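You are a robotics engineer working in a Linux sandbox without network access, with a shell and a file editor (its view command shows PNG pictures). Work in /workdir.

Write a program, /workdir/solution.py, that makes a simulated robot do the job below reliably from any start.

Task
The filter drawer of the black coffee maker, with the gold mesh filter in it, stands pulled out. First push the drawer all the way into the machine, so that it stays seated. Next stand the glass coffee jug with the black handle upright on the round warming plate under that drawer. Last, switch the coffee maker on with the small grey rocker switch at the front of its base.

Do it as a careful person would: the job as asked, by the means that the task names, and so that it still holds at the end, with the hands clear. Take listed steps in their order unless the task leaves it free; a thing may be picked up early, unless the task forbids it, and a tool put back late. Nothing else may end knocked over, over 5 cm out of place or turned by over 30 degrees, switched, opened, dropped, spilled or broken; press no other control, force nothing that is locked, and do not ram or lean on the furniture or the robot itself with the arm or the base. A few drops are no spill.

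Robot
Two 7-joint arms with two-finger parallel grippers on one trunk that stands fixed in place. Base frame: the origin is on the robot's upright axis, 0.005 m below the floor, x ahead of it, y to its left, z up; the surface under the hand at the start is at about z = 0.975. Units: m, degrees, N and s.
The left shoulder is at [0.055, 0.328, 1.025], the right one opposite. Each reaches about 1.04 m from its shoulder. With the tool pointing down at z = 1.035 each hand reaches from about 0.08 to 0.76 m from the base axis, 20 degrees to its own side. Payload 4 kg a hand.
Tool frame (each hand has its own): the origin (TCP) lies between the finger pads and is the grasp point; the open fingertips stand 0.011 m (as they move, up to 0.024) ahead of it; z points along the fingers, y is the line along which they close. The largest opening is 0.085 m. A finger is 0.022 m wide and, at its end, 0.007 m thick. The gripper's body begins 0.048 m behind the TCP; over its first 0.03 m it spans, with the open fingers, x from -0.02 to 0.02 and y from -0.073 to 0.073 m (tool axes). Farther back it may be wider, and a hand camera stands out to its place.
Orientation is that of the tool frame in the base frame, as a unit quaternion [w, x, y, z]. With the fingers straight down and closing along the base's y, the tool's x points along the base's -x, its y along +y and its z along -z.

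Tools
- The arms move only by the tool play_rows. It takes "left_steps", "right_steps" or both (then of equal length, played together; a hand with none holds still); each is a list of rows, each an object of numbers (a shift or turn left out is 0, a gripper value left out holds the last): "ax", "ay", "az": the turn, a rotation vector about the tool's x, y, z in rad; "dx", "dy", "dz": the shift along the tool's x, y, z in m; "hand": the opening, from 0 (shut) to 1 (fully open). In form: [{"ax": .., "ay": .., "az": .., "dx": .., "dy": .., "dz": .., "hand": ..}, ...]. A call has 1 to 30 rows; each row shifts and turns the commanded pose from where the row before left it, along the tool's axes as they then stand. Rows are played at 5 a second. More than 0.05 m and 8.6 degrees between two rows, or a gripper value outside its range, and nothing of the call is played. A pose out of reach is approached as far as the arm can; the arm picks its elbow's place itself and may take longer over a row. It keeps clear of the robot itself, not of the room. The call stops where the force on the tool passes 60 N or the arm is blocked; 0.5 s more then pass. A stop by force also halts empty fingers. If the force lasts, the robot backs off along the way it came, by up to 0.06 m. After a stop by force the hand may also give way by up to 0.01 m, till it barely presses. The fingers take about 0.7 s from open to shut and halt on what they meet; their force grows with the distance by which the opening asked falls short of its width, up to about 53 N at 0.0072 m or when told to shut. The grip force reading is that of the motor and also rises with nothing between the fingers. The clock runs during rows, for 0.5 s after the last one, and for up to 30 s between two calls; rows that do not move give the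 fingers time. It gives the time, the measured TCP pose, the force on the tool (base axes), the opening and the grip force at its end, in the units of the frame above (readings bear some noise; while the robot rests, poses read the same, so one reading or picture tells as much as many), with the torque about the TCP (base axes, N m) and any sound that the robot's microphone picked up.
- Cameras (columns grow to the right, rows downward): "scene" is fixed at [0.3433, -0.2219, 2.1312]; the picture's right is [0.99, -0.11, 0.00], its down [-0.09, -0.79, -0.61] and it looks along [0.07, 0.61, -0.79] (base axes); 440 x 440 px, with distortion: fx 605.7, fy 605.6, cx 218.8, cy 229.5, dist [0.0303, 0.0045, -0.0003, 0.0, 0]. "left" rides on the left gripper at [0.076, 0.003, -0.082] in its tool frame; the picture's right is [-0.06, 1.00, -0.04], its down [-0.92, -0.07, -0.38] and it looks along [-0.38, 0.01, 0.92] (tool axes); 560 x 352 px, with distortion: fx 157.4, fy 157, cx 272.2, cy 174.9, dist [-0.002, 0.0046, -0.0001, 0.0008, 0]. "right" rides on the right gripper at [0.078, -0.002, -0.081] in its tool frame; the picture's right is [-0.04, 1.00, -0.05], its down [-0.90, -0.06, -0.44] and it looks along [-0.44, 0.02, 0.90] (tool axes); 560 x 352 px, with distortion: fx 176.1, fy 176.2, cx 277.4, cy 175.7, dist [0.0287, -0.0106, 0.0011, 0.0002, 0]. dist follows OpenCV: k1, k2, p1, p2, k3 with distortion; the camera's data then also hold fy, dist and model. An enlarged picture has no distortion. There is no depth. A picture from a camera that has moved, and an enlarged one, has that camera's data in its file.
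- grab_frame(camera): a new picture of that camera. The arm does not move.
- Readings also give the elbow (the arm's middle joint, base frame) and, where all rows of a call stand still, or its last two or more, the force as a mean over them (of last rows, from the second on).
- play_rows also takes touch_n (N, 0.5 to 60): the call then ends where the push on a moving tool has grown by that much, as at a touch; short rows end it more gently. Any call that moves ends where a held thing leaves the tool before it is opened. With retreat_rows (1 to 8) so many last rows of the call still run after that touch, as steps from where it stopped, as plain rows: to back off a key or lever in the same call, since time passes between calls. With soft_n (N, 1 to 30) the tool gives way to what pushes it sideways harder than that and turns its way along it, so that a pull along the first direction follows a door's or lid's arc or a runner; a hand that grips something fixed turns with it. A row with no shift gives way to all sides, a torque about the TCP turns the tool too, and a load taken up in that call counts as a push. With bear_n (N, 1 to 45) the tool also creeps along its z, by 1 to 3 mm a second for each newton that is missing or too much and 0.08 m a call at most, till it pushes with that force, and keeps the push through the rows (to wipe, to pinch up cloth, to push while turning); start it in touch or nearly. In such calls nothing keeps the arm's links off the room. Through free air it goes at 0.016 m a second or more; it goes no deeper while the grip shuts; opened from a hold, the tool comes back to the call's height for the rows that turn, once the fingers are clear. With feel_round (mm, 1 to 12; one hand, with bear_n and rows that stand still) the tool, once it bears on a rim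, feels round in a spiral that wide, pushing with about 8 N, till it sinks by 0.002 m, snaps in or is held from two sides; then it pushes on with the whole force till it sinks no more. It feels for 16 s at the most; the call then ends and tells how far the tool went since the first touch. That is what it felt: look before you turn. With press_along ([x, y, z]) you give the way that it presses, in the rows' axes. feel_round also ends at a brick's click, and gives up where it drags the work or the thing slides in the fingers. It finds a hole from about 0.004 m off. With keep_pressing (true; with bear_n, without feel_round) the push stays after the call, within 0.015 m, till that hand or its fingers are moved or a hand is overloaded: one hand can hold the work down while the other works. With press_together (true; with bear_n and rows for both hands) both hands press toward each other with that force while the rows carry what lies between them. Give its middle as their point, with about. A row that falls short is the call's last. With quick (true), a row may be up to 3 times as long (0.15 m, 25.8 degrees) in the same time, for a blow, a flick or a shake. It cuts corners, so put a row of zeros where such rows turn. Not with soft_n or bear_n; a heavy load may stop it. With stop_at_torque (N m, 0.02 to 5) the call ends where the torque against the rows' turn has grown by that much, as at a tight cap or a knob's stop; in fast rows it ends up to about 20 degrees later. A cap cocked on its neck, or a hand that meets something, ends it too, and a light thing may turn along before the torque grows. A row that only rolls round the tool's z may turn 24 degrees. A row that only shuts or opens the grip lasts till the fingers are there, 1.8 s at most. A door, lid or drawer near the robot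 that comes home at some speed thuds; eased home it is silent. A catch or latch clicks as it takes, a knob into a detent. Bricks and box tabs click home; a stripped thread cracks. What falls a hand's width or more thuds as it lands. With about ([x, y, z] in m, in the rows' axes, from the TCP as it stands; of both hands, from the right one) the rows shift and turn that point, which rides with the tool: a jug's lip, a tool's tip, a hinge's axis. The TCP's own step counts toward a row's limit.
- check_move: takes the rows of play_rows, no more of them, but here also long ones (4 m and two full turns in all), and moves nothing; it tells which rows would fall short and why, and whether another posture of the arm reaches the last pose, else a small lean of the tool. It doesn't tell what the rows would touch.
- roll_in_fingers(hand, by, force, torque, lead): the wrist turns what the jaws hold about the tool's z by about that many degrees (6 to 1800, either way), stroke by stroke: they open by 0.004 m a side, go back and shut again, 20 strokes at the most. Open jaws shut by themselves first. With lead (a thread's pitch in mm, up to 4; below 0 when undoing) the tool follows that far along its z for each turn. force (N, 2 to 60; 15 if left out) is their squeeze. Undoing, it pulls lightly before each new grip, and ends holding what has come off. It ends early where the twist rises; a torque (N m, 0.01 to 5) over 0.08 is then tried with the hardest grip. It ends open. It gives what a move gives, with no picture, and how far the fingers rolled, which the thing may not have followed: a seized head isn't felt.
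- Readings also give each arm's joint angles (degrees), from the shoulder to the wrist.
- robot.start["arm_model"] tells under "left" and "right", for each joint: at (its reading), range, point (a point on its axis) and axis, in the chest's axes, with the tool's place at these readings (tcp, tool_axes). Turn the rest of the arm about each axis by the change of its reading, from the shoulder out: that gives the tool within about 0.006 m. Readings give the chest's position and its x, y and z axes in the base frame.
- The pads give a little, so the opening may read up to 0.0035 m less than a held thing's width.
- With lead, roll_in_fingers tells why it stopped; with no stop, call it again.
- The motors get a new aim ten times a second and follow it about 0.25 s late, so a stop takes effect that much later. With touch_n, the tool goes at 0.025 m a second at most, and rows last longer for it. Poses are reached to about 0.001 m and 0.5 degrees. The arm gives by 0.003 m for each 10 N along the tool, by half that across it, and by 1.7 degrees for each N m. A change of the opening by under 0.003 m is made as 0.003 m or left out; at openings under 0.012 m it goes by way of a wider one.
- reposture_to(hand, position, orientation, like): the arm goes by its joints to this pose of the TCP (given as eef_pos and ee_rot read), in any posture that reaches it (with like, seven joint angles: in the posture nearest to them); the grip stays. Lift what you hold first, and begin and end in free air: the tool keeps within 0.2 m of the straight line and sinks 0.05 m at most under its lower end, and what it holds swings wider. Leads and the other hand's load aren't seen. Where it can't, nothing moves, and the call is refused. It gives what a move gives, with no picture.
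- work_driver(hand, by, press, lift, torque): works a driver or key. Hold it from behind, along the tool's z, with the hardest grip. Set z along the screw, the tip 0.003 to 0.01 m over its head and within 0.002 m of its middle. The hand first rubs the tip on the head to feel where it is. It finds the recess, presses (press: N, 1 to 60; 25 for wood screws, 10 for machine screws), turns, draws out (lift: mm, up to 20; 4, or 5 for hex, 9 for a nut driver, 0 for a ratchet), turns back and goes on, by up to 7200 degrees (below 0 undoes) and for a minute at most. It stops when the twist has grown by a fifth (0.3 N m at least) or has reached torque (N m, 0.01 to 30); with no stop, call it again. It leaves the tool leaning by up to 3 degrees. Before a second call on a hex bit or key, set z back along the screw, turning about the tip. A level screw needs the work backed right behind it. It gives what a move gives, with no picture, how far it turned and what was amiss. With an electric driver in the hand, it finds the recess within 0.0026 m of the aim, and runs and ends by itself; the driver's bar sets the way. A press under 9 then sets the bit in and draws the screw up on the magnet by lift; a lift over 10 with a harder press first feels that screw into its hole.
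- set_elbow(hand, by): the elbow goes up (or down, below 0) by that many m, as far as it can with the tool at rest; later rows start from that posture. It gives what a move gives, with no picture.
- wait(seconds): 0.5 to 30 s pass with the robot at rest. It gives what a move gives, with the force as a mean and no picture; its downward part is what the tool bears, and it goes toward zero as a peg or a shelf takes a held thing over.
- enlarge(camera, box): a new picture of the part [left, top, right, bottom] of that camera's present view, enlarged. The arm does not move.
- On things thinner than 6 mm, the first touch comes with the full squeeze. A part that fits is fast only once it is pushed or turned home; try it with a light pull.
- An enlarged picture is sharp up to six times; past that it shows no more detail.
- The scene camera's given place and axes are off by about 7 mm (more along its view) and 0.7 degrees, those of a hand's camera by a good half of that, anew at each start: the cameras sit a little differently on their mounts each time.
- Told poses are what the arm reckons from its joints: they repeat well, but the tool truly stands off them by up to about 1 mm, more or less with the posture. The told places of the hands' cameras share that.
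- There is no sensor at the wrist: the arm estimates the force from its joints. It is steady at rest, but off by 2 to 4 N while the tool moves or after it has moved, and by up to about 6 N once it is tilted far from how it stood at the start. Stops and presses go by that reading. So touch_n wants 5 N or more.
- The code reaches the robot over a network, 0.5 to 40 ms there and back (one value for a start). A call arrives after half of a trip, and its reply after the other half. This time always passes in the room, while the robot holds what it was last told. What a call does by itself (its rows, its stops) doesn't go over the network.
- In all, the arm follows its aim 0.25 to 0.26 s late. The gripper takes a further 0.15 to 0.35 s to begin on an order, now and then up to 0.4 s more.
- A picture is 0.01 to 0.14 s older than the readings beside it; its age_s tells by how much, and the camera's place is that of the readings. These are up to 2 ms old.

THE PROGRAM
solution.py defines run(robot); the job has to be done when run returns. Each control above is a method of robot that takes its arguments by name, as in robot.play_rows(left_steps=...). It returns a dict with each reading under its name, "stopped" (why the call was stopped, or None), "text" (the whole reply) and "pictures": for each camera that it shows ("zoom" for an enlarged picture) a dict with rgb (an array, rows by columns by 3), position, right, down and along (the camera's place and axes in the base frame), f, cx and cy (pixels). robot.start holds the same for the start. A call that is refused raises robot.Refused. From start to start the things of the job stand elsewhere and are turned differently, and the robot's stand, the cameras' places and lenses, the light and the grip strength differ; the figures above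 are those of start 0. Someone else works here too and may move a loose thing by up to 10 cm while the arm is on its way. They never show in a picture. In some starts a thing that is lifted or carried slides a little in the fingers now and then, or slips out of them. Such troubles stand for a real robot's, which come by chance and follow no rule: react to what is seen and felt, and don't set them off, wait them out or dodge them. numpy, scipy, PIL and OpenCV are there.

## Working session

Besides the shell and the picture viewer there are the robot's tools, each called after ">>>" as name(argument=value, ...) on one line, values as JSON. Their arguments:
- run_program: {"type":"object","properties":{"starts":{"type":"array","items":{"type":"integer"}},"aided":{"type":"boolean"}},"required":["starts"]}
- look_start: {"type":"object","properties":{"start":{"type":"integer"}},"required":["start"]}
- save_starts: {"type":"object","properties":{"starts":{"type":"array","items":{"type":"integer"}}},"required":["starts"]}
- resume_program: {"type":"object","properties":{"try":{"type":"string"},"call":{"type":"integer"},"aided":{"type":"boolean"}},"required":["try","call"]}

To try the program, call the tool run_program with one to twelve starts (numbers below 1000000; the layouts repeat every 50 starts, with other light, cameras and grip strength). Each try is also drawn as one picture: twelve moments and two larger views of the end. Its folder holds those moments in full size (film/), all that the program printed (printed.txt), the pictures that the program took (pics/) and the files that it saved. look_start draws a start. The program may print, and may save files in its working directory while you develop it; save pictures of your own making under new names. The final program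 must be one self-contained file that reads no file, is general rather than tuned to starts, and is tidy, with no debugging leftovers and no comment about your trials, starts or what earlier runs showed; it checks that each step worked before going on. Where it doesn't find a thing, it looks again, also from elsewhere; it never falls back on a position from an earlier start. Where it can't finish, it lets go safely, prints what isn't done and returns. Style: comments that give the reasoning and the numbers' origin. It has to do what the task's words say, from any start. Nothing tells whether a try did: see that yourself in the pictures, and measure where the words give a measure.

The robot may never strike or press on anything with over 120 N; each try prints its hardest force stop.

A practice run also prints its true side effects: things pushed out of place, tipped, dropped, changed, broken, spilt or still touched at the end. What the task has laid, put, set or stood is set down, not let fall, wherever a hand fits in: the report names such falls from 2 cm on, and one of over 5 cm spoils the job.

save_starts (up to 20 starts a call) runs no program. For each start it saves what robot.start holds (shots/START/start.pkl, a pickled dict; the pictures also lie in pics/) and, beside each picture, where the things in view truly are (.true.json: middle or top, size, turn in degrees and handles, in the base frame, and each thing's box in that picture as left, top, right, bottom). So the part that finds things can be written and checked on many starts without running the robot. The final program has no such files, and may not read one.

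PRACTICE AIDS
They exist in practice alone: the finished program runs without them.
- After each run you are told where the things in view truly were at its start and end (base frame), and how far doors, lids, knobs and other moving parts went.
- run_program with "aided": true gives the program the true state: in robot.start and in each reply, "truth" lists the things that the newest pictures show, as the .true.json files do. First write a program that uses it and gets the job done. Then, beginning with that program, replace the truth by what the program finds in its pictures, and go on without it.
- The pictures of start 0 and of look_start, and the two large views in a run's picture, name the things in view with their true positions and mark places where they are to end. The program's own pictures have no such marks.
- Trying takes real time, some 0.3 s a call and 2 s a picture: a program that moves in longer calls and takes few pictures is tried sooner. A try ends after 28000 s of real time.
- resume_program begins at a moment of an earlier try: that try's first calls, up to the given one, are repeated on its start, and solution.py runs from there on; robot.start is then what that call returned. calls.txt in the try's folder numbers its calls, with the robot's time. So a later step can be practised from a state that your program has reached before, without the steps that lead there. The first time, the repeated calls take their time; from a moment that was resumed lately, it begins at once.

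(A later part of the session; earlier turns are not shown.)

>>> run_program(starts=[59,63,56], aided=true)

```text
start 59: the program ran to its end; ended at 120 s after 104 calls; force stops 0; side effects: none; picture: runs/045_start59/film.png
truly, at the start (base frame, m): filter drawer middle [0.542, 0.501, 1.217], slid to 0.1193 (shut 0.0, open 0.131); coffee carafe middle [0.347, 0.483, 1.038], turned 9.0 degrees; warming plate top [0.687, 0.511, 1.006], turned -86.0 degrees; coffee maker switch middle [0.592, 0.504, 0.985], turned to -12.0 degrees (shut -12.0, open 12.0); floral pot lid middle [0.483, 0.196, 1.07], turned -86.0 degrees; mesh coffee filter middle [0.564, 0.502, 1.232], turned -86.0 degrees; dishwasher latch middle [0.335, -0.283, 0.846], slid to 0.0 (shut 0.0, open 0.058); water tank middle [0.697, 0.389, 1.106], turned -86.0 degrees; baking sheet middle [0.509, 0.058, 1.006], turned -85.0 degrees; baking sheet middle [0.508, 0.062, 0.993], turned -86.0 degrees; baking sheet middle [0.508, 0.066, 0.981], turned -88.0 degrees; glass turntable plate middle [0.515, -0.043, 1.035], turned -86.0 degrees; glass turntable plate middle [0.515, -0.039, 1.025], turned -86.0 degrees; plastic bowl lid middle [0.721, -0.317, 1.104], turned 94.0 degrees; round storage lid middle [0.678, -0.508, 1.056], turned -86.0 degrees; dish rack middle [0.708, -0.435, 1.042], turned -86.0 degrees
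truly, at the end (base frame, m): filter drawer middle [0.665, 0.513, 1.217], slid to 0.0 (shut 0.0, open 0.131); coffee carafe middle [0.347, 0.483, 1.038], turned 9.0 degrees; coffee maker switch middle [0.596, 0.51, 0.985], turned to -12.0 degrees (shut -12.0, open 12.0); dishwasher latch middle [0.335, -0.283, 0.846], slid to 0.0 (shut 0.0, open 0.058); floral pot lid middle [0.483, 0.196, 1.07], turned -86.0 degrees; mesh coffee filter middle [0.688, 0.514, 1.232], turned -88.0 degrees; glass turntable plate middle [0.515, -0.043, 1.035], turned -86.0 degrees; glass turntable plate middle [0.515, -0.039, 1.025], turned -86.0 degrees; plastic bowl lid middle [0.721, -0.317, 1.104], turned 94.0 degrees; round storage lid middle [0.678, -0.508, 1.056], turned -86.0 degrees; dish rack middle [0.708, -0.435, 1.042], turned -86.0 degrees; water tank middle [0.698, 0.392, 1.106], turned -88.0 degrees; stemless wine glass middle [0.703, -0.195, 1.026], turned -86.0 degrees; wooden drain board middle [0.713, -0.432, 0.97], turned -86.0 degrees; dishwasher program dial middle [0.317, -0.505, 0.774], turned to 0.0 degrees (shut 0.0, open 180.0); coffee maker middle [0.726, 0.478, 1.143], turned -88.0 degrees
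truly, parts that move: filter drawer slides from 0 (shut) to 131 (open) mm: 119.3 at the start, -0 to 119.3 on the way, 0 at the end; coffee maker switch turns from -12 (shut) to 12 (open) degrees: -12 at the start, -12 to -12 on the way, -12 at the end; dishwasher latch slides from 0 (shut) to 58 (open) mm: 0 at the start, 0 to 0 on the way, 0 at the end; dishwasher program dial turns from 0 (shut) to 180 (open) degrees: 0 at the start, 0 to 0 on the way, 0 at the end
M82 120/120; M90 119/120; M90 -0/0; M90 -1/0; Not done: stand the jug on the warming plate; switch the coffee maker on (drawer practice only).

start 63: the program ran to its end; ended at 118 s after 101 calls; force stops 0; side effects: none; picture: runs/045_start63/film.png
truly, at the start (base frame, m): filter drawer middle [0.621, 0.448, 1.241], slid to 0.1286 (shut 0.0, open 0.134); coffee carafe middle [0.533, 0.459, 1.058], turned 103.0 degrees; coffee maker switch middle [0.679, 0.446, 1.004], turned to -12.0 degrees (shut -12.0, open 12.0); floral pot lid middle [0.536, 0.141, 1.094], turned -92.0 degrees; dishwasher latch middle [0.338, -0.329, 0.862], slid to 0.0 (shut 0.0, open 0.059); glass turntable plate middle [0.544, -0.104, 1.058], turned -92.0 degrees; glass turntable plate middle [0.544, -0.1, 1.047], turned -92.0 degrees; mesh coffee filter middle [0.644, 0.448, 1.257], turned -92.0 degrees; plastic bowl lid middle [0.727, -0.402, 1.126], turned 88.0 degrees; dishwasher stop button middle [0.313, -0.244, 0.784], slid to -0.0 (shut 0.0, open 0.003); dishwasher hot wash button middle [0.314, -0.208, 0.784], slid to -0.0 (shut 0.0, open 0.003); dish rack middle [0.702, -0.521, 1.062], turned -92.0 degrees; dishwasher heated dry button middle [0.315, -0.171, 0.784], slid to -0.0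 (shut 0.0, open 0.003); round storage lid middle [0.664, -0.592, 1.077], turned -92.0 degrees; baking sheet middle [0.548, -0.001, 1.027], turned -90.0 degrees; baking sheet middle [0.546, 0.009, 1.001], turned -94.0 degrees
truly, at the end (base frame, m): filter drawer middle [0.752, 0.446, 1.241], slid to 0.0 (shut 0.0, open 0.134); coffee carafe middle [0.533, 0.459, 1.058], turned 103.0 degrees; coffee maker switch middle [0.682, 0.45, 1.004], turned to -12.0 degrees (shut -12.0, open 12.0); dishwasher latch middle [0.338, -0.329, 0.862], slid to 0.0 (shut 0.0, open 0.059); glass turntable plate middle [0.544, -0.104, 1.058], turned -92.0 degrees; glass turntable plate middle [0.544, -0.1, 1.047], turned -92.0 degrees; floral pot lid middle [0.536, 0.141, 1.094], turned -92.0 degrees; mesh coffee filter middle [0.776, 0.445, 1.257], turned -93.0 degrees; plastic bowl lid middle [0.727, -0.402, 1.126], turned 88.0 degrees; dishwasher stop button middle [0.313, -0.244, 0.784], slid to -0.0 (shut 0.0, open 0.003); dishwasher hot wash button middle [0.314, -0.208, 0.784], slid to -0.0 (shut 0.0, open 0.003); dish rack middle [0.702, -0.521, 1.062], turned -92.0 degrees; water tank middle [0.774, 0.321, 1.128], turned -93.0 degrees; dishwasher heated dry button middle [0.315, -0.171, 0.784], slid to -0.0 (shut 0.0, open 0.003); round storage lid middle [0.664, -0.592, 1.077], turned -92.0 degrees; baking sheet middle [0.548, -0.001, 1.027], turned -90.0 degrees
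truly, parts that move: filter drawer slides from 0 (shut) to 134 (open) mm: 128.6 at the start, -0 to 128.6 on the way, 0 at the end; coffee maker switch turns from -12 (shut) to 12 (open) degrees: -12 at the start, -12 to -12 on the way, -12 at the end; dishwasher latch slides from 0 (shut) to 59 (open) mm: 0 at the start, 0 to 0 on the way, 0 at the end; dishwasher stop button slides from 0 (shut) to 3 (open) mm: -0 at the start, -0 to -0 on the way, -0 at the end; dishwasher hot wash button slides from 0 (shut) to 3 (open) mm: -0 at the start, -0 to -0 on the way, -0 at the end; dishwasher heated dry button slides from 0 (shut) to 3 (open) mm: -0 at the start, -0 to -0 on the way, -0 at the end
M81 125/127; M85 125/127; B73; M87 -0/0; M88 -0/0; Not done: stand the jug on the warming plate; switch the coffee maker on (drawer practice only).

start 56: the program ran to its end; ended at 121 s after 108 calls; force stops 0; side effects: none; picture: runs/045_start56/film.png
truly, at the start (base frame, m): filter drawer middle [0.588, 0.469, 1.082], slid to 0.1073 (shut 0.0, open 0.117); coffee carafe middle [0.401, 0.474, 0.923], turned -47.0 degrees; warming plate top [0.718, 0.48, 0.895], turned -85.0 degrees; coffee maker switch middle [0.634, 0.473, 0.876], turned to -12.0 degrees (shut -12.0, open 12.0); mesh coffee filter middle [0.608, 0.471, 1.095], turned -85.0 degrees; glass turntable plate middle [0.575, -0.015, 0.921], turned -85.0 degrees; floral pot lid middle [0.542, 0.197, 0.954], turned -85.0 degrees; glass turntable plate middle [0.575, -0.012, 0.911], turned -85.0 degrees; baking sheet middle [0.567, 0.074, 0.894], turned -84.0 degrees; baking sheet middle [0.567, 0.077, 0.883], turned -85.0 degrees; baking sheet middle [0.567, 0.081, 0.872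], turned -87.0 degrees; drying mat middle [0.591, 0.059, 0.86], turned -85.0 degrees
truly, at the end (base frame, m): filter drawer middle [0.698, 0.481, 1.082], slid to 0.0 (shut 0.0, open 0.117); coffee carafe middle [0.401, 0.474, 0.923], turned -47.0 degrees; warming plate top [0.72, 0.483, 0.895], turned -86.0 degrees; coffee maker switch middle [0.637, 0.477, 0.876], turned to -12.0 degrees (shut -12.0, open 12.0); mesh coffee filter middle [0.718, 0.483, 1.095], turned -86.0 degrees; floral pot lid middle [0.542, 0.197, 0.954], turned -85.0 degrees; glass turntable plate middle [0.575, -0.015, 0.921], turned -85.0 degrees; glass turntable plate middle [0.575, -0.012, 0.911], turned -85.0 degrees; baking sheet middle [0.567, 0.074, 0.894], turned -84.0 degrees; water tank middle [0.73, 0.375, 0.983], turned -86.0 degrees; baking sheet middle [0.567, 0.077, 0.883], turned -85.0 degrees; baking sheet middle [0.567, 0.081, 0.872], turned -87.0 degrees; drying mat middle [0.591, 0.059, 0.86], turned -85.0 degrees; coffee maker middle [0.753, 0.451, 1.016], turned -86.0 degrees
truly, parts that move: filter drawer slides from 0 (shut) to 117 (open) mm: 107.3 at the start, -0 to 107.3 on the way, 0 at the end; coffee maker switch turns from -12 (shut) to 12 (open) degrees: -12 at the start, -12 to -12 on the way, -12 at the end; cup cupboard left door turns from 0 (shut) to 86 (open) degrees: 0 at the start, 0 to 0 on the way, 0 at the end
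M89 122/122; M88 122/122; M73 -2/0; M74 -2/0; Not done: stand the jug on the warming plate; switch the coffee maker on (drawer practice only).
```

```bash
cd /workdir && ls && wc -l src/*.py && cat dev/mk.sh && cat src/p0*.py src/p1*.py
```

```text
__pycache__
dev
pics
runs
shots
solution.py
src
start0
   86 src/p0_head.py
  141 src/p1_geom.py
  326 src/p2_arm.py
  543 src/p3_sight.py
  589 src/p4_job.py
 1685 total
#!/bin/bash
cd /workdir; cat src/p[0-4]*.py dev/logger.py dev/report.py "$@" > solution.py; python3 -m py_compile solution.py && python3 -m pyflakes solution.py 2>/dev/null | head
"""Shut the coffee maker's filter drawer, stand the jug on the plate, switch on.

One hand does the whole job. Its camera finds the machine and the jug by
fitting simple solid models to their outlines (Scene), every move is first
played through on a model of the arm (Routes), and every step is checked by
sight before the next one begins (Job).

A pose is [x, y, z, yaw, bank, tilt] in m and degrees: turns about z, then the
new x, then the new y. The shapes below are measured off rectified close-up
pictures and given at nominal size. Where the things stand, how they are turned
and how large they are is all found by the camera.
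"""
import contextlib
import copy
import itertools
from types import SimpleNamespace

import cv2
import numpy as np
from scipy.linalg import null_space
from scipy.ndimage import grey_dilation, map_coordinates, uniform_filter1d
from scipy.spatial import ConvexHull
from scipy.spatial.distance import cdist
from scipy.spatial.transform import Rotation

# The machine's frame: origin on the counter under the middle of the warming
# plate, x into the machine, y to the left. Boxes are (low corner, high corner).
BASE = ((-0.0875, -0.159, 0.001), (0.15, 0.0815, 0.0405))
COLUMN = ((0.086, -0.159, 0.035), (0.15, 0.082, 0.34))
TANK = ((-0.0676, -0.155, 0.041), (0.0724, -0.0906, 0.244))
HOUSING = ((-0.073, -0.083, 0.23), (0.14, 0.082, 0.334))    # round the drawer
SHOULDER = ((-0.074, -0.159, 0.279), (0.14, -0.07, 0.334))  # over the tank
LID = ((-0.0785, -0.159, 0.326), (0.15, 0.0815, 0.3595))
DRAWER_FRONT = ((-0.082, -0.0695, 0.2296), (-0.073, 0.0695, 0.3216))
TRAY = ((-0.076, -0.066, 0.229), (0.06, 0.066, 0.27))
PULL = ((-0.113, -0.034, 0.2725), (-0.102, 0.034, 0.2835))  # the drawer's bar handle
DRAWER_TRAVEL = 0.133
PLATE_Z = 0.043
COUNTER_HEIGHT = 0.972  # grows and shrinks with the whole workplace
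ROCKER_PIVOT = (-0.094, 0.0, 0.022)
ROCKER_SPOT = (-0.1013, 0.0, 0.026)  # where it is pressed: 6 mm under its top edge
ROCKER_THROW = 12                    # degrees to either side; with its top pressed in, it is on
ROCKER_ON = ROCKER_THROW - 1.5       # less what sight may be off

# The kitchen corner round the machine, as generous zones to keep out of.
CABINET = ((-0.105, -2.0, 0.40), (1.0, 1.0, 2.0))
KITCHEN = (
    ((-2.0, 0.12, -1.0), (1.0, 1.0, 2.0)),        # side wall
    ((-0.445, -2.0, -1.0), (1.0, 1.0, 0.0)),      # counter
    CABINET,
    ((-0.15, -2.0, 0.40), (1.0, -0.2, 2.0)),      # its handles
    ((-0.42, -2.0, 0.0), (1.0, -0.16, 0.06)),     # drying mat and baking sheets
    ((-0.37, -0.45, 0.0), (-0.09, -0.18, 0.17)),  # pot lid on them
    ((-0.03, -2.0, 0.0), (1.0, -0.16, 0.40)),     # ornaments at the back
    ((-0.26, -2.0, 0.0), (1.0, -0.66, 0.28)),     # glasses and dish rack
)
# The free counter up to the jug's height: kept out of as long as the jug isn't found.
JUG_ZONE = ((-0.52, -0.25, 0.0), (0.08, 0.12, 0.15))
# The same until the machine is found (base frame): all beside the robot's shoulders,
# and all that may stand on a counter.
UNSEEN = (((-1.0, 0.47, 0.0), (2.0, 2.0, 3.0)), ((-1.0, -2.0, 0.0), (2.0, -0.47, 3.0)),
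          ((0.2, -2.0, 0.0), (2.0, 2.0, 1.15)))

# The jug's frame: origin in the middle of its foot, x toward the handle.
# Profiles are (radius, height); the handle is a bent rod through four points.
JUG_HEIGHT = 0.149
RIM_RADIUS = 0.0485  # to the middle of its wall
RIM_THICKNESS = 0.007
BELLY = ((0.053, 0.0), (0.06, 0.01), (0.067, 0.025), (0.0667, 0.065), (0.0594, 0.095),
         (0.051, 0.127))
COLLAR = ((0.0528, 0.1245), (0.0521, JUG_HEIGHT))
HANDLE = ((0.05, 0.0, 0.138), (0.092, 0.0, 0.133), (0.1035, 0.0, 0.123), (0.1043, 0.0, 0.0445))
HANDLE_RADIUS = 0.007

# From the robot's data.
FULL_OPENING = 0.085
STROKE = 0.003  # the least step that the fingers make
FINGER_HALF_WIDTH, FINGER_THICKNESS = 0.011, 0.007


class GiveUp(Exception):
    """The job can't go on; the text says why."""


class Mishap(Exception):
    """A move went wrong in a way that another attempt can make good."""


# ======== Geometry


def wrap(degrees):
    """The same angles between -180 and 180."""
    return (np.asarray(degrees) + 180.0) % 360.0 - 180.0


def unit(vectors):
    return vectors / np.linalg.norm(vectors, axis=-1, keepdims=True)


def rotation(pose):
    return Rotation.from_euler('ZXY', np.asarray(pose, float)[..., 3:], degrees=True)


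def pose_of(position, turn):
    return np.concatenate([position, turn.as_euler('ZXY', degrees=True)], -1)


def tool_pose(position, yaw, pitch):
    """The fingers point to `yaw` and `pitch` below the level, the camera under them."""
    return np.r_[position, yaw, 0.0, 90.0 + pitch]


def place(frame, points):
    """Points that are given in the frame of a pose, seen from outside it."""
    return np.asarray(points) @ rotation(frame).as_matrix().T + frame[:3]


def compose(frame, pose):
    """A pose that is given in the frame of another, seen from outside it."""
    return pose_of(place(frame, pose[:3]), rotation(frame) * rotation(pose))


def inverse(pose):
    back = rotation(pose).inv()
    return pose_of(-back.apply(pose[:3]), back)


def shifted(pose, shift):
    return np.r_[pose[:3] + shift, pose[3:]]


def raised(pose, height, slant=0.0):
    """The tool at least that high; with a slant it also draws back as it rises."""
    fingers = rotation(pose).apply((0.0, 0.0, slant))
    return shifted(pose, max(height - pose[2], 0.0) * np.r_[-fingers[:2], 1.0])


def backed(pose, distance):
    """The tool drawn back along its fingers."""
    return np.r_[place(pose, (0.0, 0.0, -distance)), pose[3:]]


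def difference(goal, start):
    """The change from pose to pose: the shift, and the turn as a rotation vector."""
    turn = (rotation(goal) * rotation(start).inv()).as_rotvec(degrees=True)
    return np.concatenate([goal[..., :3] - start[..., :3], turn], -1)


def changed(pose, change):
    """The pose after such a change."""
    turn = Rotation.from_rotvec(change[..., 3:], degrees=True)
    return pose_of(pose[..., :3] + change[..., :3], turn * rotation(pose))


def extent(change, metres, degrees):
    """How many steps of that length and turn a change of pose is worth."""
    return np.maximum(np.linalg.norm(change[..., :3], axis=-1) / metres,
                      np.linalg.norm(change[..., 3:], axis=-1) / degrees)


def corners(box, margin=0.0):
    """The eight corners of the box, grown by the margin."""
    return np.array(list(itertools.product(*(np.array(box) + ((-margin,), (margin,))).T)))


def ring(radius, height, count):
    """Points on a level circle."""
    angles = np.linspace(0.0, 2.0 * np.pi, count, endpoint=False)
    return np.c_[radius * np.cos(angles), radius * np.sin(angles), np.full(count, height)]


def with_radii(centres, radii):
    """Balls: (x, y, z, radius)."""
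    return np.concatenate([centres, np.broadcast_to(radii, centres.shape[:-1])[..., None]], -1)


def beads(start, end, radius, count):
    """Balls in a row."""
    return with_radii(np.linspace(start, end, count), radius)


def box_gaps(balls, boxes):
    """The distance of each ball from each box; below 0 where they overlap."""
    beyond = [np.maximum(boxes[:, 0, i] - balls[..., i, None], balls[..., i, None] - boxes[:, 1, i])
              for i in range(3)]
    outside = np.sqrt(sum(np.maximum(part, 0.0) ** 2 for part in beyond))
    return outside + np.minimum(np.maximum.reduce(beyond), 0.0) - balls[..., 3:]


def ball_gaps(balls, others):
    """The distance of each ball from each of the others."""
    apart = cdist(balls[..., :3].reshape(-1, 3), others[:, :3])
    return apart.reshape(*balls.shape[:-1], -1) - balls[..., 3:] - others[:, 3]


def tip_reach(opening):
    """How far the fingertips stand ahead of the TCP.

    They swing on 57.5 mm links, from 11 mm when open to 24 mm when shut.
    """
    return np.sqrt(0.0575 ** 2 - (opening / 2 - 0.0057) ** 2) - 0.033


def hand_balls(opening):
    """The hand as balls in the tool frame: those of the fingertips, and the rest."""
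    tip, tips = tip_reach(opening), []
    rest = [beads((0, 0, -0.088), (0, 0, -0.15), 0.04, 3),                   # body
            beads((0, 0, -0.19), (0, 0, -0.27), 0.05, 3),                    # wrist
            beads((0.055, 0, -0.11), (0.082, 0, -0.102), 0.028, 2),          # camera
            beads((0.06, -0.025, -0.155), (0.06, 0.025, -0.155), 0.028, 2),  # wrist module
            beads((-0.036, 0, -0.095), (-0.036, 0, -0.11), 0.025, 2)]        # plug
    for side in (-1, 1):
        pad, knuckle = side * (opening / 2 + 0.004), side * (opening / 2 + 0.012)
        tips += [beads((x, pad, tip - 0.004), (x, pad, tip - 0.028), 0.006, 3)
                 for x in (-0.006, 0.006)]
        rest.append(beads((0, knuckle, tip - 0.054), (0, side * 0.05, -0.078), 0.021, 3))
    return np.concatenate(tips), np.concatenate(rest)


def jug_balls(scale):
    """The jug as balls in its own frame; the foot, which touches down, is left out."""
    return scale * np.r_[with_radii(ring(0.032, 0.045, 8), 0.036),   # belly
                         with_radii(ring(0.03, 0.09, 6), 0.032),     # shoulder
                         with_radii(ring(0.045, 0.141, 16), 0.009),  # rim
                         beads(HANDLE[0], HANDLE[1], 0.008, 4),
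                         beads(HANDLE[2], HANDLE[3], 0.008, 7)]
```

```bash
cd /workdir && cat src/p2*.py
```

```text
# ======== Moving


class Arm:
    """One arm: its readings, its moves and a model of its joints (in radians)."""
    NEAR_STOP = 0.05  # 3 degrees from the end of a joint's range
    # From the wrist by the elbow toward the shoulder. The robot picks the elbow's
    # place itself, so the links are taken as up to 4 cm thicker toward it.
    LINK_RADII = (0.075, 0.065, 0.07, 0.075, 0.085, 0.11, 0.09, 0.08, 0.07)

    def __init__(self, robot, side):
        self.robot, self.side, self.reply = robot, side, robot.start
        model, chest = robot.start['arm_model'][side], np.array(robot.start['chest position'])
        self.rest, self.limits = np.radians(model['at']), np.radians(model['range']).T
        self.points, self.axes = np.array(model['point']) + chest, unit(np.array(model['axis']))
        self.tcp, self.tool_axes = np.array(model['tcp']) + chest, np.array(model['tool_axes']).T
        self.lens = robot.start['pictures'][side]
        self.camera = place(inverse(self.pose), self.lens['position'])  # in the tool frame
        self.camera_axes = rotation(self.pose).inv().apply(
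            [self.lens[name] for name in ('right', 'down', 'along')])
        self.refused = np.zeros((0, 7))  # postures that the robot would not swing into
        self.free_force = np.zeros(3)    # what the force reads in free air
        self.give = 0.0                  # how far the tool stays above where it is told to be

    def read(self, name):
        return np.array(self.reply[f'{self.side}_{name}'], float)

    @property
    def pose(self):
        return pose_of(self.read('eef_pos'), Rotation.from_quat(np.roll(self.read('ee_rot'), -1)))

    @property
    def joints(self):
        return np.radians(self.read('joint angles'))

    @property
    def opening(self):
        return float(self.read('gripper_width'))

    @property
    def push(self):
        return self.free_force - self.read('contact_force')

    def tare(self):
        """Count the push and the give from here, in free air; the reading is a few newtons off."""
        self.free_force, self.give = self.read('contact_force'), 0.0

    def rows(self, poses, metres, degrees):
        """Rows, none longer than that, that lead from here through the poses."""
        track = [self.pose]
        for goal in poses:
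            start = track[-1]
            change = difference(goal, start)
            count = int(np.ceil(extent(change, metres, degrees) - 1e-6))
            track += [changed(start, change * (i + 1) / count) for i in range(count)]
        rows = []
        for start, goal in zip(track, track[1:]):
            step = compose(inverse(start), goal)
            values = np.r_[step[:3], rotation(step).as_rotvec()].tolist()
            rows.append(dict(zip(('dx', 'dy', 'dz', 'ax', 'ay', 'az'), values)))
        return rows

    def play(self, rows, **options):
        """Play the rows, 30 to a call; False if something stopped them."""
        for first in range(0, len(rows), 30):
            steps = {f'{self.side}_steps': rows[first:first + 30]}
            self.reply = self.robot.play_rows(**steps, **options)
            if self.reply['stopped']:
                return False
        return True

    def move(self, *poses, speed=0.15, **options):
        """Go through the poses; a row lasts 0.2 s and has to turn by less than 8.6 degrees."""
        goal = (self.pose, *poses)[-1]
        through = self.play(self.rows(poses, 0.2 * speed, 7.5), **options)
        # Rows shift the commanded pose, so what moves fall short adds up until a stop.
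        self.give = self.give + self.pose[2] - goal[2] if through else 0.0
        return through

    def nudge(self, shift, **options):
        return self.move(shifted(self.pose, shift), **options)

    def grip(self, opening):
        """Drive the fingers to that opening; the still rows cover their lag."""
        return self.play([{'hand': opening / FULL_OPENING}] * 3)

    def reposture(self, pose, joints):
        """Swing by the joints into that posture; where that fails, it is remembered."""
        with contextlib.suppress(self.robot.Refused):
            self.reply = self.robot.reposture_to(
                hand=self.side, position=pose[:3].tolist(), like=np.degrees(joints).tolist(),
                orientation=np.roll(rotation(pose).as_quat(), 1).tolist())
            if not self.reply['stopped']:
                return True
        self.refused = np.r_[self.refused, [joints]]
        return False

    def reaches(self, poses):
        """Ask the robot itself, which also knows where its own body is."""
        rows = self.rows(poses, 0.3, 60.0)[:30]
        return not rows or 'fall short' not in self.robot.check_move(
            **{f'{self.side}_steps': rows})['text']

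    def forward(self, joints):
        """For each row of joint angles: the TCP, the tool's axes, the joints' points and axes."""
        turn, shift = np.tile(np.eye(3), (len(joints), 1, 1)), np.zeros((len(joints), 3))
        points, axes = np.zeros((2, len(joints), 7, 3))
        for i, angles in enumerate((joints - self.rest).T):
            points[:, i], axes[:, i] = turn @ self.points[i] + shift, turn @ self.axes[i]
            turn = turn @ Rotation.from_rotvec(np.outer(angles, self.axes[i])).as_matrix()
            shift = points[:, i] - turn @ self.points[i]
        return turn @ self.tcp + shift, turn @ self.tool_axes, points, axes

    def strayed(self, joints):
        """Whether the elbow is further from where those angles put it than half its allowance."""
        elbows = self.forward(np.array([joints, self.joints]))[2][:, 3]
        return np.linalg.norm(elbows[1] - elbows[0]) > 0.02

    def follow(self, joints, poses, limited=True):
        """Follow a small step as the robot does, with the least motion of the joints.

        This is damped least squares. It gives the new joint angles, and whether each
        pose was reached to 2 mm and half a degree, about as well as the robot does.
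        """
        wanted = rotation(poses).as_matrix()
        limits = self.limits if limited else (-np.inf, np.inf)
        for _ in range(4):
            tcp, turn, points, axes = self.forward(joints)
            error = np.c_[poses[:, :3] - tcp, 0.5 * np.cross(turn, wanted, axis=1).sum(2)]
            effect = np.concatenate([np.cross(axes, tcp[:, None] - points), axes], 2)
            for _ in range(2):  # the second time without the joints that are at a stop
                square = effect.transpose(0, 2, 1) @ effect + 2e-4 * np.eye(6)
                change = (effect @ np.linalg.solve(square, error[..., None]))[..., 0]
                moved = np.clip(joints + np.clip(change, -0.4, 0.4), *limits)
                effect[moved == joints] = 0.0
            joints = moved
        return joints, np.linalg.norm(error * (1, 1, 1, 0.2, 0.2, 0.2), axis=1) < 0.002

    def solve(self, joints, poses):
        """Postures for these poses near the given ones, and whether each is a real one."""
        _, turn, _, axes = self.forward(joints)
        # The last joint takes its share of the turn first, which may be a large one.
        twist = (rotation(poses) * Rotation.from_matrix(turn).inv()).as_rotvec()
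        joints = joints + np.outer((twist * axes[:, 6]).sum(1), np.eye(7)[6])
        for _ in range(5):
            joints, reached = self.follow(joints, poses, limited=False)
        joints = np.radians(wrap(np.degrees(joints)))
        room = np.minimum(joints - self.limits[0], self.limits[1] - joints).min(1)
        return joints, reached & (room > self.NEAR_STOP)

    def balls(self, joints, riders):
        """For each row of joint angles: the balls that ride on the tool, then the links."""
        tcp, turn, points, _ = self.forward(joints)
        shoulder, elbow, wrist = points[:, 1], points[:, 3], points[:, 5]
        centres = np.concatenate([riders[:, :3] @ turn.transpose(0, 2, 1) + tcp[:, None],
                                  np.linspace(wrist, elbow, 6, axis=1),
                                  np.linspace(elbow, shoulder, 6, axis=1)[:, 1:4]], 1)
        return with_radii(centres, np.r_[riders[:, 3], self.LINK_RADII])


class Routes:
    """Ways for the hand, played through on the model leg by leg.

    A way is a namespace of the choices that make it up, its poses, its cost and
    the joint angles at its end. Its swing and its arrival are each the index of
    a pose and the joint angles there. Ways that leave the arm's reach or come
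    too near to anything drop out. Costs only rank the rest; 1 is worth a detour
    of about 0.8 m.
    """
    LEAST_GAP = 0.003  # about what sight and the arm may be off together
    EASY_GAP = 0.025   # anything nearer than this makes a way cost more
    # Postures to search from: the forearm ahead, the upper arm leaning to either side or not.
    SEEDS = [np.radians((turn, lean, turn, 85, -lean * turn / 90, 90, 0))
             for turn, leans in ((-90, (12, 24, 36)), (90, (12, 24, 36)), (0, (20,)))
             for lean in np.r_[leans, np.negative(leans)]]
    # In the machine's frame: over the free counter, and before the counter's edge.
    HUBS = ((-0.3, -0.06), (-0.42, -0.17))

    def __init__(self, arm, idle_arm, scene):
        self.arm, self.scene, self.obstacles = arm, scene, scene.obstacles(scene.drawer)
        self.idle = idle_arm.balls(idle_arm.joints[None], hand_balls(FULL_OPENING)[1])[0]
        self.ways = [SimpleNamespace(poses=[arm.pose], joints=arm.joints, cost=0.0,
                                     swing=None, arrival=(None, None))]

    def keep(self, count):
        """Keep that many of the cheapest ways, in their order."""
        self.ways = sorted(self.ways, key=lambda way: way.cost)[:count]
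        return self

    def branch(self, name, options, cost=lambda option: 0.0):
        """New routes in which every way is split into one for each option."""
        routes = copy.copy(self)
        routes.ways = [
            SimpleNamespace(**{**vars(way), name: option, 'cost': way.cost + cost(option)})
            for way in self.ways for option in options]
        return routes

    def gaps(self, balls, with_jug):
        """The distance of each ball from each obstacle."""
        others = np.r_[self.idle, self.scene.jug_obstacle()] if with_jug else self.idle
        gaps = [box_gaps(with_radii(place(inverse(frame), balls[..., :3]), balls[..., 3]), boxes)
                for frame, boxes in self.obstacles]
        return np.concatenate([*gaps, ball_gaps(balls, others)], -1)

    def gauge(self, balls_now, with_jug):
        """A measure of the least gap round each set of balls.

        What is near something now may stay as near, or it could never get away.
        """
        allowance = np.maximum(0.0, 2 * self.LEAST_GAP - self.gaps(balls_now, with_jug))
        return lambda balls: (self.gaps(balls, with_jug) + allowance).min((1, 2))

    def arm_gauge(self, opening, with_tips=True, with_jug=True):
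        """A measure of the least gap round the arm for each row of joint angles."""
        hand, hand_now = (np.concatenate(hand_balls(width)[0 if with_tips else 1:])
                          for width in (opening, self.arm.opening))
        gauge = self.gauge(self.arm.balls(self.arm.joints[None], hand_now), with_jug)
        return lambda joints: gauge(self.arm.balls(joints, hand))

    def add_leg(self, goals, joints, steps, advance):
        """Step all ways to their goals. advance(which ways, how far along) gives their gaps."""
        gap, effort = np.full(len(goals), self.EASY_GAP), np.zeros(len(goals))
        for step in range(1, int(steps.max()) + 1):
            going = np.flatnonzero((steps >= step) & (gap >= self.LEAST_GAP))
            if len(going):
                gap[going] = np.minimum(gap[going], advance(going, step / steps[going, None]))
                # Near a joint's stop, or with the wrist within 20 degrees of straight,
                # the arm is hard to foresee.
                room = np.abs(joints[going, None] - self.arm.limits).min((1, 2))
                awkward = (room < Arm.NEAR_STOP) | (np.abs(joints[going, 5]) < 0.35)
                effort[going] += 1 + 10 * awkward
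        costs = 0.03 * effort + 2.0 * (1.0 - gap / self.EASY_GAP) ** 2
        for way, goal, end, cost in zip(self.ways, goals, joints, costs):
            way.poses, way.joints, way.cost = way.poses + [goal], end, way.cost + cost
        self.ways = list(itertools.compress(self.ways, gap >= self.LEAST_GAP))
        return self

    def extend(self, goal, opening, touching=False, carrying=False):
        """Add a straight leg to the pose goal(way), checked every 25 mm or 8 degrees.

        While touching, the fingertips may meet things; while carrying, the jug
        rides along as way.grasp holds it.
        """
        if not self.ways:
            return self
        goals = np.array([goal(way) for way in self.ways])
        start = np.array([way.poses[-1] for way in self.ways])
        joints = np.array([way.joints for way in self.ways])
        change = difference(goals, start)
        arm_gap = self.arm_gauge(opening, not (touching or carrying), not carrying)
        if carrying:
            jug, jug_gap = jug_balls(self.scene.scale), self.gauge(self.scene.jug_obstacle(), False)
            load = np.array([place(way.grasp.jug, jug[:, :3]) for way in self.ways])

        def advance(going, part):
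            poses = changed(start[going], part * change[going])
            joints[going], reached = self.arm.follow(joints[going], poses)
            bent = np.abs(joints[going, 5]) > 0.12  # a straight wrist may whirl round
            gap = np.where(reached & bent, arm_gap(joints[going]), 0.0)
            if carrying:
                centres = load[going] @ rotation(poses).inv().as_matrix() + poses[:, None, :3]
                gap = np.minimum(gap, jug_gap(with_radii(centres, jug[:, 3])))
            return gap

        return self.add_leg(goals, joints, np.ceil(extent(change, 0.025, 8.0) - 1e-6), advance)

    def swing(self, goal, opening, imagined=False):
        """Add a leg to goal(way) that goes by the joints, into any posture there.

        An imagined one only tells which postures there are.
        """
        routes = self.branch('seed', self.SEEDS)
        if routes.ways:
            ends, real = self.arm.solve(np.array([way.seed for way in routes.ways]),
                                        np.array([goal(way) for way in routes.ways]))
            real &= (cdist(ends, self.arm.refused) > 0.4).all(1)
            routes.ways, ends = list(itertools.compress(routes.ways, real)), ends[real]
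        if not routes.ways:
            return routes
        start = ends if imagined else np.array([way.joints for way in routes.ways])
        for way, end in zip(routes.ways, ends):
            way.swing = len(way.poses), end
            way.cost += 0.0 if imagined else end[1] ** 2  # an upright upper arm has the most room
        arm_gap, change = self.arm_gauge(opening), ends - start
        return routes.add_leg([goal(way) for way in routes.ways], ends,
                              np.ceil(np.abs(change).max(1) / np.radians(12)),
                              lambda going, part: arm_gap(start[going] + part * change[going]))

    def approach(self, goal, opening):
        """Lead from here to goal(way).

        The ways go straight, over the top, or by a hub, which has room to swing
        the elbow and to wind the wrist afresh.
        """
        scene, here = self.scene, self.arm.pose
        level = scene.point(0, 0, JUG_HEIGHT)[2] + 0.08  # the camera, too, passes over the jug
        # The hand rises and sinks not at all, plumb, or slanting along its fingers.
        rises = ((0.0, 0.0), (level, 0.0), (level, 1.0))
        routes = self.branch('rise', rises).extend(lambda way: raised(here, *way.rise), opening)
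        for x, y in self.HUBS:
            # Up to 0.45 m from the shoulder the elbow is still well bent, and has a choice.
            shoulder, spot = self.arm.points[1, :2], scene.point(x, y, 0)[:2]
            beyond = max(np.linalg.norm(spot - shoulder) - 0.45, 0.0)
            hub = np.r_[spot - beyond * unit(spot - shoulder), level]
            leads = copy.copy(self).keep(1).branch('rise', rises)
            leads.extend(lambda way: raised(here, *way.rise), opening)
            leads = leads.branch('hub', [tool_pose(hub, here[3] + turn, pitch)
                                         for turn in (-40, 0, 40) for pitch in (90, 70)])
            for lead in leads.extend(lambda way: way.hub, opening).keep(1).ways:
                swung = self.branch('poses', [lead.poses], lambda poses: lead.cost + 0.5)
                swung = swung.branch('joints', [lead.joints])
                swung = swung.swing(lambda way: tool_pose(hub, goal(way)[3], 90), opening)
                routes.ways += swung.branch('rise', rises[1:]).ways
        routes.extend(lambda way: raised(goal(way), *way.rise), opening).extend(goal, opening)
        for way in routes.ways:
            way.arrival = len(way.poses), way.joints
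        return routes

    def best(self):
        """The cheapest way whose beginning the robot agrees to, or None."""
        for way in self.keep(25).ways:
            if self.arm.reaches(way.poses[1:way.swing[0] if way.swing else None]):
                return way
        return None
```

```bash
cd /workdir && sed -n 1,300p src/p3*.py
```

```text
# ======== Seeing


def solid(points, rounding=0.0, shades=(-1, 0)):
    """A convex body round the points.

    Its shades tell how it looks before the room and before other bodies:
    -1 darker, 1 lighter, 0 either way.
    """
    if rounding:
        # The faces of this grid give directions about 22.5 degrees apart.
        grid = np.array(list(itertools.product((-1, -0.42, 0, 0.42, 1), repeat=3)))
        ball = rounding * unit(grid[np.abs(grid).max(1) == 1])
        points = (np.asarray(points)[:, None] + ball).reshape(-1, 3)
    hull = ConvexHull(points)
    return SimpleNamespace(corners=hull.points[hull.vertices], shades=shades,
                           faces=np.unique(hull.equations.round(6), axis=0))


def block(box, rounding=0.0, shades=(-1, 0)):
    """A box with rounded edges."""
    return solid(corners(box, -rounding), rounding, shades)


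def lathed(*profile):
    """Points on the profile as it is turned about z."""
    return np.concatenate([ring(radius, height, 48) for radius, height in profile])


def outline(body, eye, spacing):
    """Points on the body's outline, that many radians apart for the eye, and their normals."""
    rays = unit(body.corners - eye)
    middle = unit(rays.mean(0))
    flat = rays @ null_space([middle]) / np.maximum(rays @ middle, 0.05)[:, None]
    loop = ConvexHull(flat).vertices
    loop = np.r_[loop, loop[0]]
    arc = np.r_[0.0, np.cumsum(np.linalg.norm(np.diff(rays[loop], axis=0), axis=1))]
    at = np.arange(spacing / 2, arc[-1], spacing)
    points = np.stack([np.interp(at, arc, values) for values in body.corners[loop].T], 1)
    normals = unit(np.cross(rays[loop[:-1]], rays[loop[1:]]))[np.searchsorted(arc, at) - 1]
    return points, normals * -np.sign(normals @ middle)[:, None]


def ray_entries(body, eye, points):
    """Where the rays from the eye enter the body: 1 is at the points, inf is nowhere."""
    height = body.faces[:, :3] @ eye + body.faces[:, 3]
    slope = (points - eye) @ body.faces[:, :3].T + 1e-12
    crossing = -height / slope
    entry = np.where(slope < 0, crossing, 0.0).max(1)
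    return np.where(entry < np.where(slope > 0, crossing, np.inf).min(1), entry, np.inf)


# The bodies of each part that moves as one. The rocker's are given from its pivot.
BODIES = {
    'machine': [
        block(BASE, 0.011), block(COLUMN, 0.011), block(TANK, 0.007), block(LID, 0.0135),
        block(HOUSING), block(SHOULDER),
        solid(lathed((0.0614, 0.0412), (0.0614, 0.0414)), shades=(-1, -1)),  # warming plate
        *(solid(lathed((0.003, 0), (0.003, 0.0002))[:, ::-1] + (-0.0904, y, 0.0214), shades=(-1, 1))
          for y in (-0.0386, -0.0534))],                                     # lamps
    'drawer': [block(DRAWER_FRONT, 0.004), block(PULL, 0.0054), block(TRAY)],
    'rocker': [
        block(((-0.0054, -0.0117, -0.0112), (0.0042, 0.0117, 0.0105)), 0.0026, (0, 0)),
        block(((-0.0056, -0.0109, -0.0098), (-0.0054, 0.0109, 0.0108)), shades=(0, 1))],  # face
    'jug': [
        solid(lathed(*BELLY), shades=(0, 0)), solid(lathed(*COLLAR)),
        solid(lathed((RIM_RADIUS, JUG_HEIGHT), (RIM_RADIUS, JUG_HEIGHT + 0.0005)), shades=(0, 0))],
    'handle': [solid(HANDLE[i:i + 2], 0.0067) for i in range(3)],
    # The open fingers' pads in the tool frame: their black rubber, and the light metal by it.
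    'pads': [solid(corners(box) * (1, side, 1), shades=(shade, shade)) for side in (-1, 1)
             for box, shade in ((((-0.0101, 0.0423, -0.026), (0.01, 0.0447, 0.0097)), -1),
                                (((0.01, 0.0447, -0.026), (0.0101, 0.05, 0.0097)), 1))],
}
MACHINE_PARTS, JUG_PARTS = ('machine', 'drawer', 'rocker'), ('jug', 'handle')


class Picture:
    """An enlarged picture of the hand's camera that just holds the points, or all its view."""

    def __init__(self, arm, points=None):
        size = np.array(arm.lens['rgb'].shape[1::-1])
        low, part = np.zeros(2), 1.0
        if points is not None:
            seen = (place(inverse(arm.pose), points) - arm.camera) @ arm.camera_axes.T
            pixels = np.clip(self.pixels(arm.lens, seen), 0, size)
            # Past six times, enlarging shows no more.
            part = np.clip(1.1 * (np.ptp(pixels, axis=0) / size).max(), 1 / 6, 1)
            low = np.clip((pixels.min(0) + pixels.max(0) - part * size) / 2, 0, size - part * size)
        box = np.r_[low, low + part * size].astype(int).tolist()
        self.data = arm.robot.enlarge(camera=arm.side, box=box)['pictures']['zoom']
        self.side, self.hand, self.opening = arm.side, arm.pose, arm.opening
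        axes = Rotation.from_matrix([self.data[name] for name in ('right', 'down', 'along')])
        self.camera = pose_of(self.data['position'], axes.inv())
        grey = cv2.GaussianBlur(self.data['rgb'].mean(2, dtype=np.float32), (0, 0), 0.8)
        # Ratios of brightness don't depend on the light; the offset keeps down the grain.
        self.level = np.log(grey + max(0.15 * np.percentile(grey, 90), 1.0))

    @staticmethod
    def pixels(lens, seen):
        """Where points of the camera's frame show; those behind it land far outside."""
        depth = np.maximum(seen[..., 2:], 0.005)
        return lens['f'] * seen[..., :2] / depth + (lens['cx'], lens['cy'])

    def without_hand(self):
        """The brightness levels, blanked where the gripper is in the picture."""
        level, half, tip = self.level.copy(), self.opening / 2, tip_reach(self.opening)
        end = ((-FINGER_HALF_WIDTH, half, tip), (FINGER_HALF_WIDTH, half + 0.008, tip))
        knuckle = ((-0.02, half, tip - 0.05), (0.02, half + 0.03, tip - 0.045))
        finger = np.r_[corners(end, 0.002), corners(knuckle, 0.002)]
        links = np.r_[finger[8:], corners(((-0.02, 0.008, -0.095), (0.02, 0.065, -0.095)))]
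        body = corners(((-0.036, -0.04, -0.1), (0.036, 0.04, -0.07)))
        to_camera = compose(inverse(self.camera), self.hand)
        for piece in (finger, finger * (1, -1, 1), links, links * (1, -1, 1), body):
            pixels = self.pixels(self.data, place(to_camera, piece)).astype(np.int32)
            cv2.fillConvexPoly(level, cv2.convexHull(pixels), np.nan)
        return level

    def sample(self, level, seen):
        """The levels at points of the camera's frame; NaN where they aren't in view."""
        pixels = self.pixels(self.data, seen)
        return map_coordinates(level, (pixels[..., 1], pixels[..., 0]), order=1, cval=np.nan)


class Estimate:
    """All that is unknown as one vector with its covariance, refined picture by picture."""
    SLOTS = {'left': slice(0, 6), 'right': slice(6, 12),  # how a camera is off its told pose
             'machine': slice(12, 18), 'scale': 18, 'drawer': 19, 'rocker': 20,
             'jug': slice(21, 27)}                        # heights count from the counter
    # The small changes by which slopes are taken.
    STEPS = np.r_[np.tile([1e-5] * 3 + [1e-3] * 3, 3), 1e-4, 1e-5, 1e-2, [1e-5] * 3, [1e-3] * 3]
    OFFSETS = np.arange(-45, 46)  # the steps across an outline at which its edge is sought
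    SHAPE_ERROR = 0.0004          # how far the simple solids lie off the things' true shapes

    def __init__(self):
        self.values, self.covariance = np.zeros(27), np.zeros((27, 27))
        self.fitted = None  # the marks of the last fit
        for side in ('left', 'right'):  # the mounts' tolerances, from the robot's data
            self.assume(side, 0.0, (0.003, 0.003, 0.006, 0.3, 0.3, 0.3))

    def __getitem__(self, name):
        return self.values[self.SLOTS[name]].copy()

    def assume(self, name, value, spread):
        """Take it to be about that; with a spread, forget what was known of it."""
        slot = self.SLOTS[name]
        self.values[slot] = value
        if spread is not None:
            self.covariance[slot], self.covariance[:, slot] = 0.0, 0.0
            self.loosen(name, spread)

    def assuming(self, guess):
        """A copy in which the guess, {name: (value, spread)}, replaces what was known."""
        estimate = copy.copy(self)
        estimate.values, estimate.covariance = self.values.copy(), self.covariance.copy()
        for name, (value, spread) in guess.items():
            estimate.assume(name, value, spread)
        return estimate

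    def loosen(self, name, spread):
        """Allow that it has changed by about that much; a matrix holds one such change a row."""
        changes = np.zeros((6, len(self.values)))
        if np.ndim(spread):
            changes[:, self.SLOTS[name]] = spread if np.ndim(spread) == 2 else np.diag(spread)
        else:
            changes[0, self.SLOTS[name]] = spread
        self.covariance += changes.T @ changes

    def pose(self, part):
        """The part's pose in the base frame."""
        scale = self['scale']
        machine = shifted(self['machine'], (0, 0, COUNTER_HEIGHT * scale))
        if part in JUG_PARTS:
            return shifted(self['jug'], (0, 0, machine[2]))
        if part == 'drawer':
            return np.r_[place(machine, (-scale * self['drawer'], 0, 0)), machine[3:]]
        if part == 'rocker':
            pivot = place(machine, scale * np.array(ROCKER_PIVOT))
            return np.r_[pivot, machine[3], 0, self['rocker']]
        return machine

    def bounds(self, parts, margin=0.015):
        """Points round the parts, that far out."""
        return np.concatenate([place(self.pose(part), self['scale'] * body.corners) + margin * step
                               for part in parts for body in BODIES[part]
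                               for step in np.r_[np.eye(3), -np.eye(3)]])

    def frame(self, part, picture):
        """The matrix and the shift that take a part's points into the camera's frame."""
        pose, scale = (picture.hand, 1.0) if part == 'pads' else (self.pose(part), self['scale'])
        pose = compose(inverse(compose(picture.camera, self[picture.side])), pose)
        return scale * rotation(pose).as_matrix(), pose[:3]

    def marks(self, picture, parts, spacing=6.0, beyond_view=False):
        """The parts' visible outlines as marks so many pixels apart, in the camera's frame."""
        frames = {part: self.frame(part, picture) for part in parts}
        found = []
        for part, (matrix, shift) in frames.items():
            eye = np.linalg.solve(matrix, -shift)
            for body in BODIES[part]:
                points, normals = outline(body, eye, spacing / picture.data['f'])
                found.append((points @ matrix.T + shift, unit(normals @ matrix.T),
                              np.tile(body.shades, (len(points), 1)), np.full(len(points), part)))
        columns = [np.concatenate(column) for column in zip(*found)]
        level = picture.level if 'pads' in parts else picture.without_hand()
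        in_view = np.isfinite(picture.sample(level, columns[0])) | beyond_view
        points, normals, shades, names = (column[in_view] for column in columns)
        # A ray that passes just outside a mark meets what hides it, or else its background.
        entries = np.full(len(points), np.inf)
        for part, (matrix, shift) in frames.items():
            back = np.linalg.inv(matrix)
            beside = (points + self.SHAPE_ERROR * normals - shift) @ back.T
            for body in BODIES[part]:
                entries = np.minimum(entries, ray_entries(body, back @ -shift, beside))
            if part == 'machine':  # from above, the wall cabinet hides the back of the lid
                entries[ray_entries(block(CABINET), back @ -shift, beside) < 1] = 0.0
        shades, shown = np.where(np.isinf(entries), *shades.T), entries > 1
        return SimpleNamespace(points=points[shown], normals=normals[shown], shades=shades[shown],
                               parts=names[shown], level=level,
                               pixel=np.linalg.norm(points[shown], axis=1) / picture.data['f'])

    def slopes(self, picture, marks):
        """How far each mark moves along its normal with each of the unknowns."""
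        slopes = np.zeros((len(marks.points), len(self.values)))
        for part in np.unique(marks.parts):
            own, (matrix, shift) = marks.parts == part, self.frame(part, picture)
            local = (marks.points[own] - shift) @ np.linalg.inv(matrix).T
            for i in np.flatnonzero(self.covariance.diagonal()):
                self.values[i] += self.STEPS[i]
                matrix, shift = self.frame(part, picture)
                self.values[i] -= self.STEPS[i]
                moves = local @ matrix.T + shift - marks.points[own]
                slopes[own, i] = (moves * marks.normals[own]).sum(1) / self.STEPS[i]
        return slopes

    def edges(self, picture, marks, steps):
        """For each mark, at steps of that length across it: the squared rise of the brightness.

        A rise that goes against the mark's shade counts as none.
        """
        across = (marks.normals * steps[:, None])[:, None] * self.OFFSETS[:, None]
        levels = picture.sample(marks.level, marks.points[:, None] + across)
        rise = np.nan_to_num(np.gradient(levels, axis=1))
        rise = uniform_filter1d(rise, 3, axis=0)  # an edge goes on to the next mark, grain doesn't
        return np.where(marks.shades[:, None] * rise > 0, 0.0, rise ** 2)

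    def align(self, picture, parts):
        """Of all that the doubt allows, take what lays the most marks on edges."""
        marks = self.marks(picture, parts)
        variances, directions = np.linalg.eigh(self.covariance)
        root = directions * np.sqrt(np.maximum(variances, 0.0))
        moves = self.slopes(picture, marks) @ root
        # With twelve steps to a mark's standard deviation, the offsets span nearly four of them.
        steps = np.maximum(marks.pixel, np.linalg.norm(moves, axis=1) / 12)
        edges = self.edges(picture, marks, steps)
        # All rises well over the grain's 4 % a step count alike, so that one bright edge can't
        # outvote many faint ones. A mark with no shade meets an edge twice as often by chance.
        merit = edges / (edges + 0.04 ** 2) * np.where(marks.shades, 1.0, 0.5)[:, None]
        # Only those few directions of the doubt are searched that show in this picture.
        patterns, sizes, turns = np.linalg.svd(moves / steps[:, None], full_matrices=False)
        shows = (np.abs(patterns * sizes) > 1.5).any(0)
        # Differential evolution, on edges that are blunted less and less.
        random = np.random.default_rng(0)
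        guesses = 1.3 * random.normal(size=(3000, shows.sum()))
        for slack in (4, 3, 3, 2, 2, 1.5, 1.5, 1, 1):
            blunt = grey_dilation(merit, structure=[-(np.arange(-8, 9) / (2 * slack)) ** 2])
            at = np.rint(guesses @ (patterns * sizes)[:, shows].T).astype(int) - self.OFFSETS[0]
            scores = blunt[np.arange(len(blunt)), np.clip(at, 0, len(self.OFFSETS) - 1)].sum(1)
            best = guesses[np.argsort((guesses ** 2).sum(1) - scores)[:150]]
            parents, ahead, behind = best[random.integers(len(best), size=(3, 1500))]
            guesses = np.r_[best, parents + random.random((1500, 1)) * (ahead - behind)]
        self.values += root @ turns[shows].T @ best[0]

    def fit(self, picture, parts):
        """Draw the parts' outlines onto the picture's edges, as an iterated Kalman update."""
        prior = self.values.copy()
        self.align(picture, parts)
        for breadth in (1.5, 1.0):
            marks, start = self.marks(picture, parts), self.values.copy()
            slopes = self.slopes(picture, marks) / marks.pixel[:, None]
            edges = self.edges(picture, marks, marks.pixel)
            misfit = self.SHAPE_ERROR / marks.pixel
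            window = breadth * (1.5 + misfit)  # in pixels: an edge is blurred over about 1.5
            for _ in range(10):
                # Each mark is drawn to the middle of the edges in a window round it. It is
                # trusted less where they are as faint as grain, or far off.
                at = slopes @ (self.values - start)
                away = (self.OFFSETS - at[:, None]) / window[:, None]
                pull = edges * np.exp(-0.5 * away ** 2) + 1e-12
                strength = pull.sum(1)
                goal = pull @ self.OFFSETS / strength
                scatter = pull @ self.OFFSETS ** 2 / strength - goal ** 2
                trust = strength ** 2 / (strength ** 2 + (0.001 * window) ** 2)
                trust /= 1 + ((goal - at) / (0.6 * window)) ** 4
                # Neighbouring marks err alike, so only every tenth counts as a reading.
                weighted = slopes.T * 0.1 * trust / (scatter + 0.3 + misfit ** 2)
                covariance = np.linalg.solve(
                    np.eye(len(prior)) + self.covariance @ weighted @ slopes, self.covariance)
                self.values = prior + covariance @ weighted @ (goal - slopes @ (prior - start))
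```

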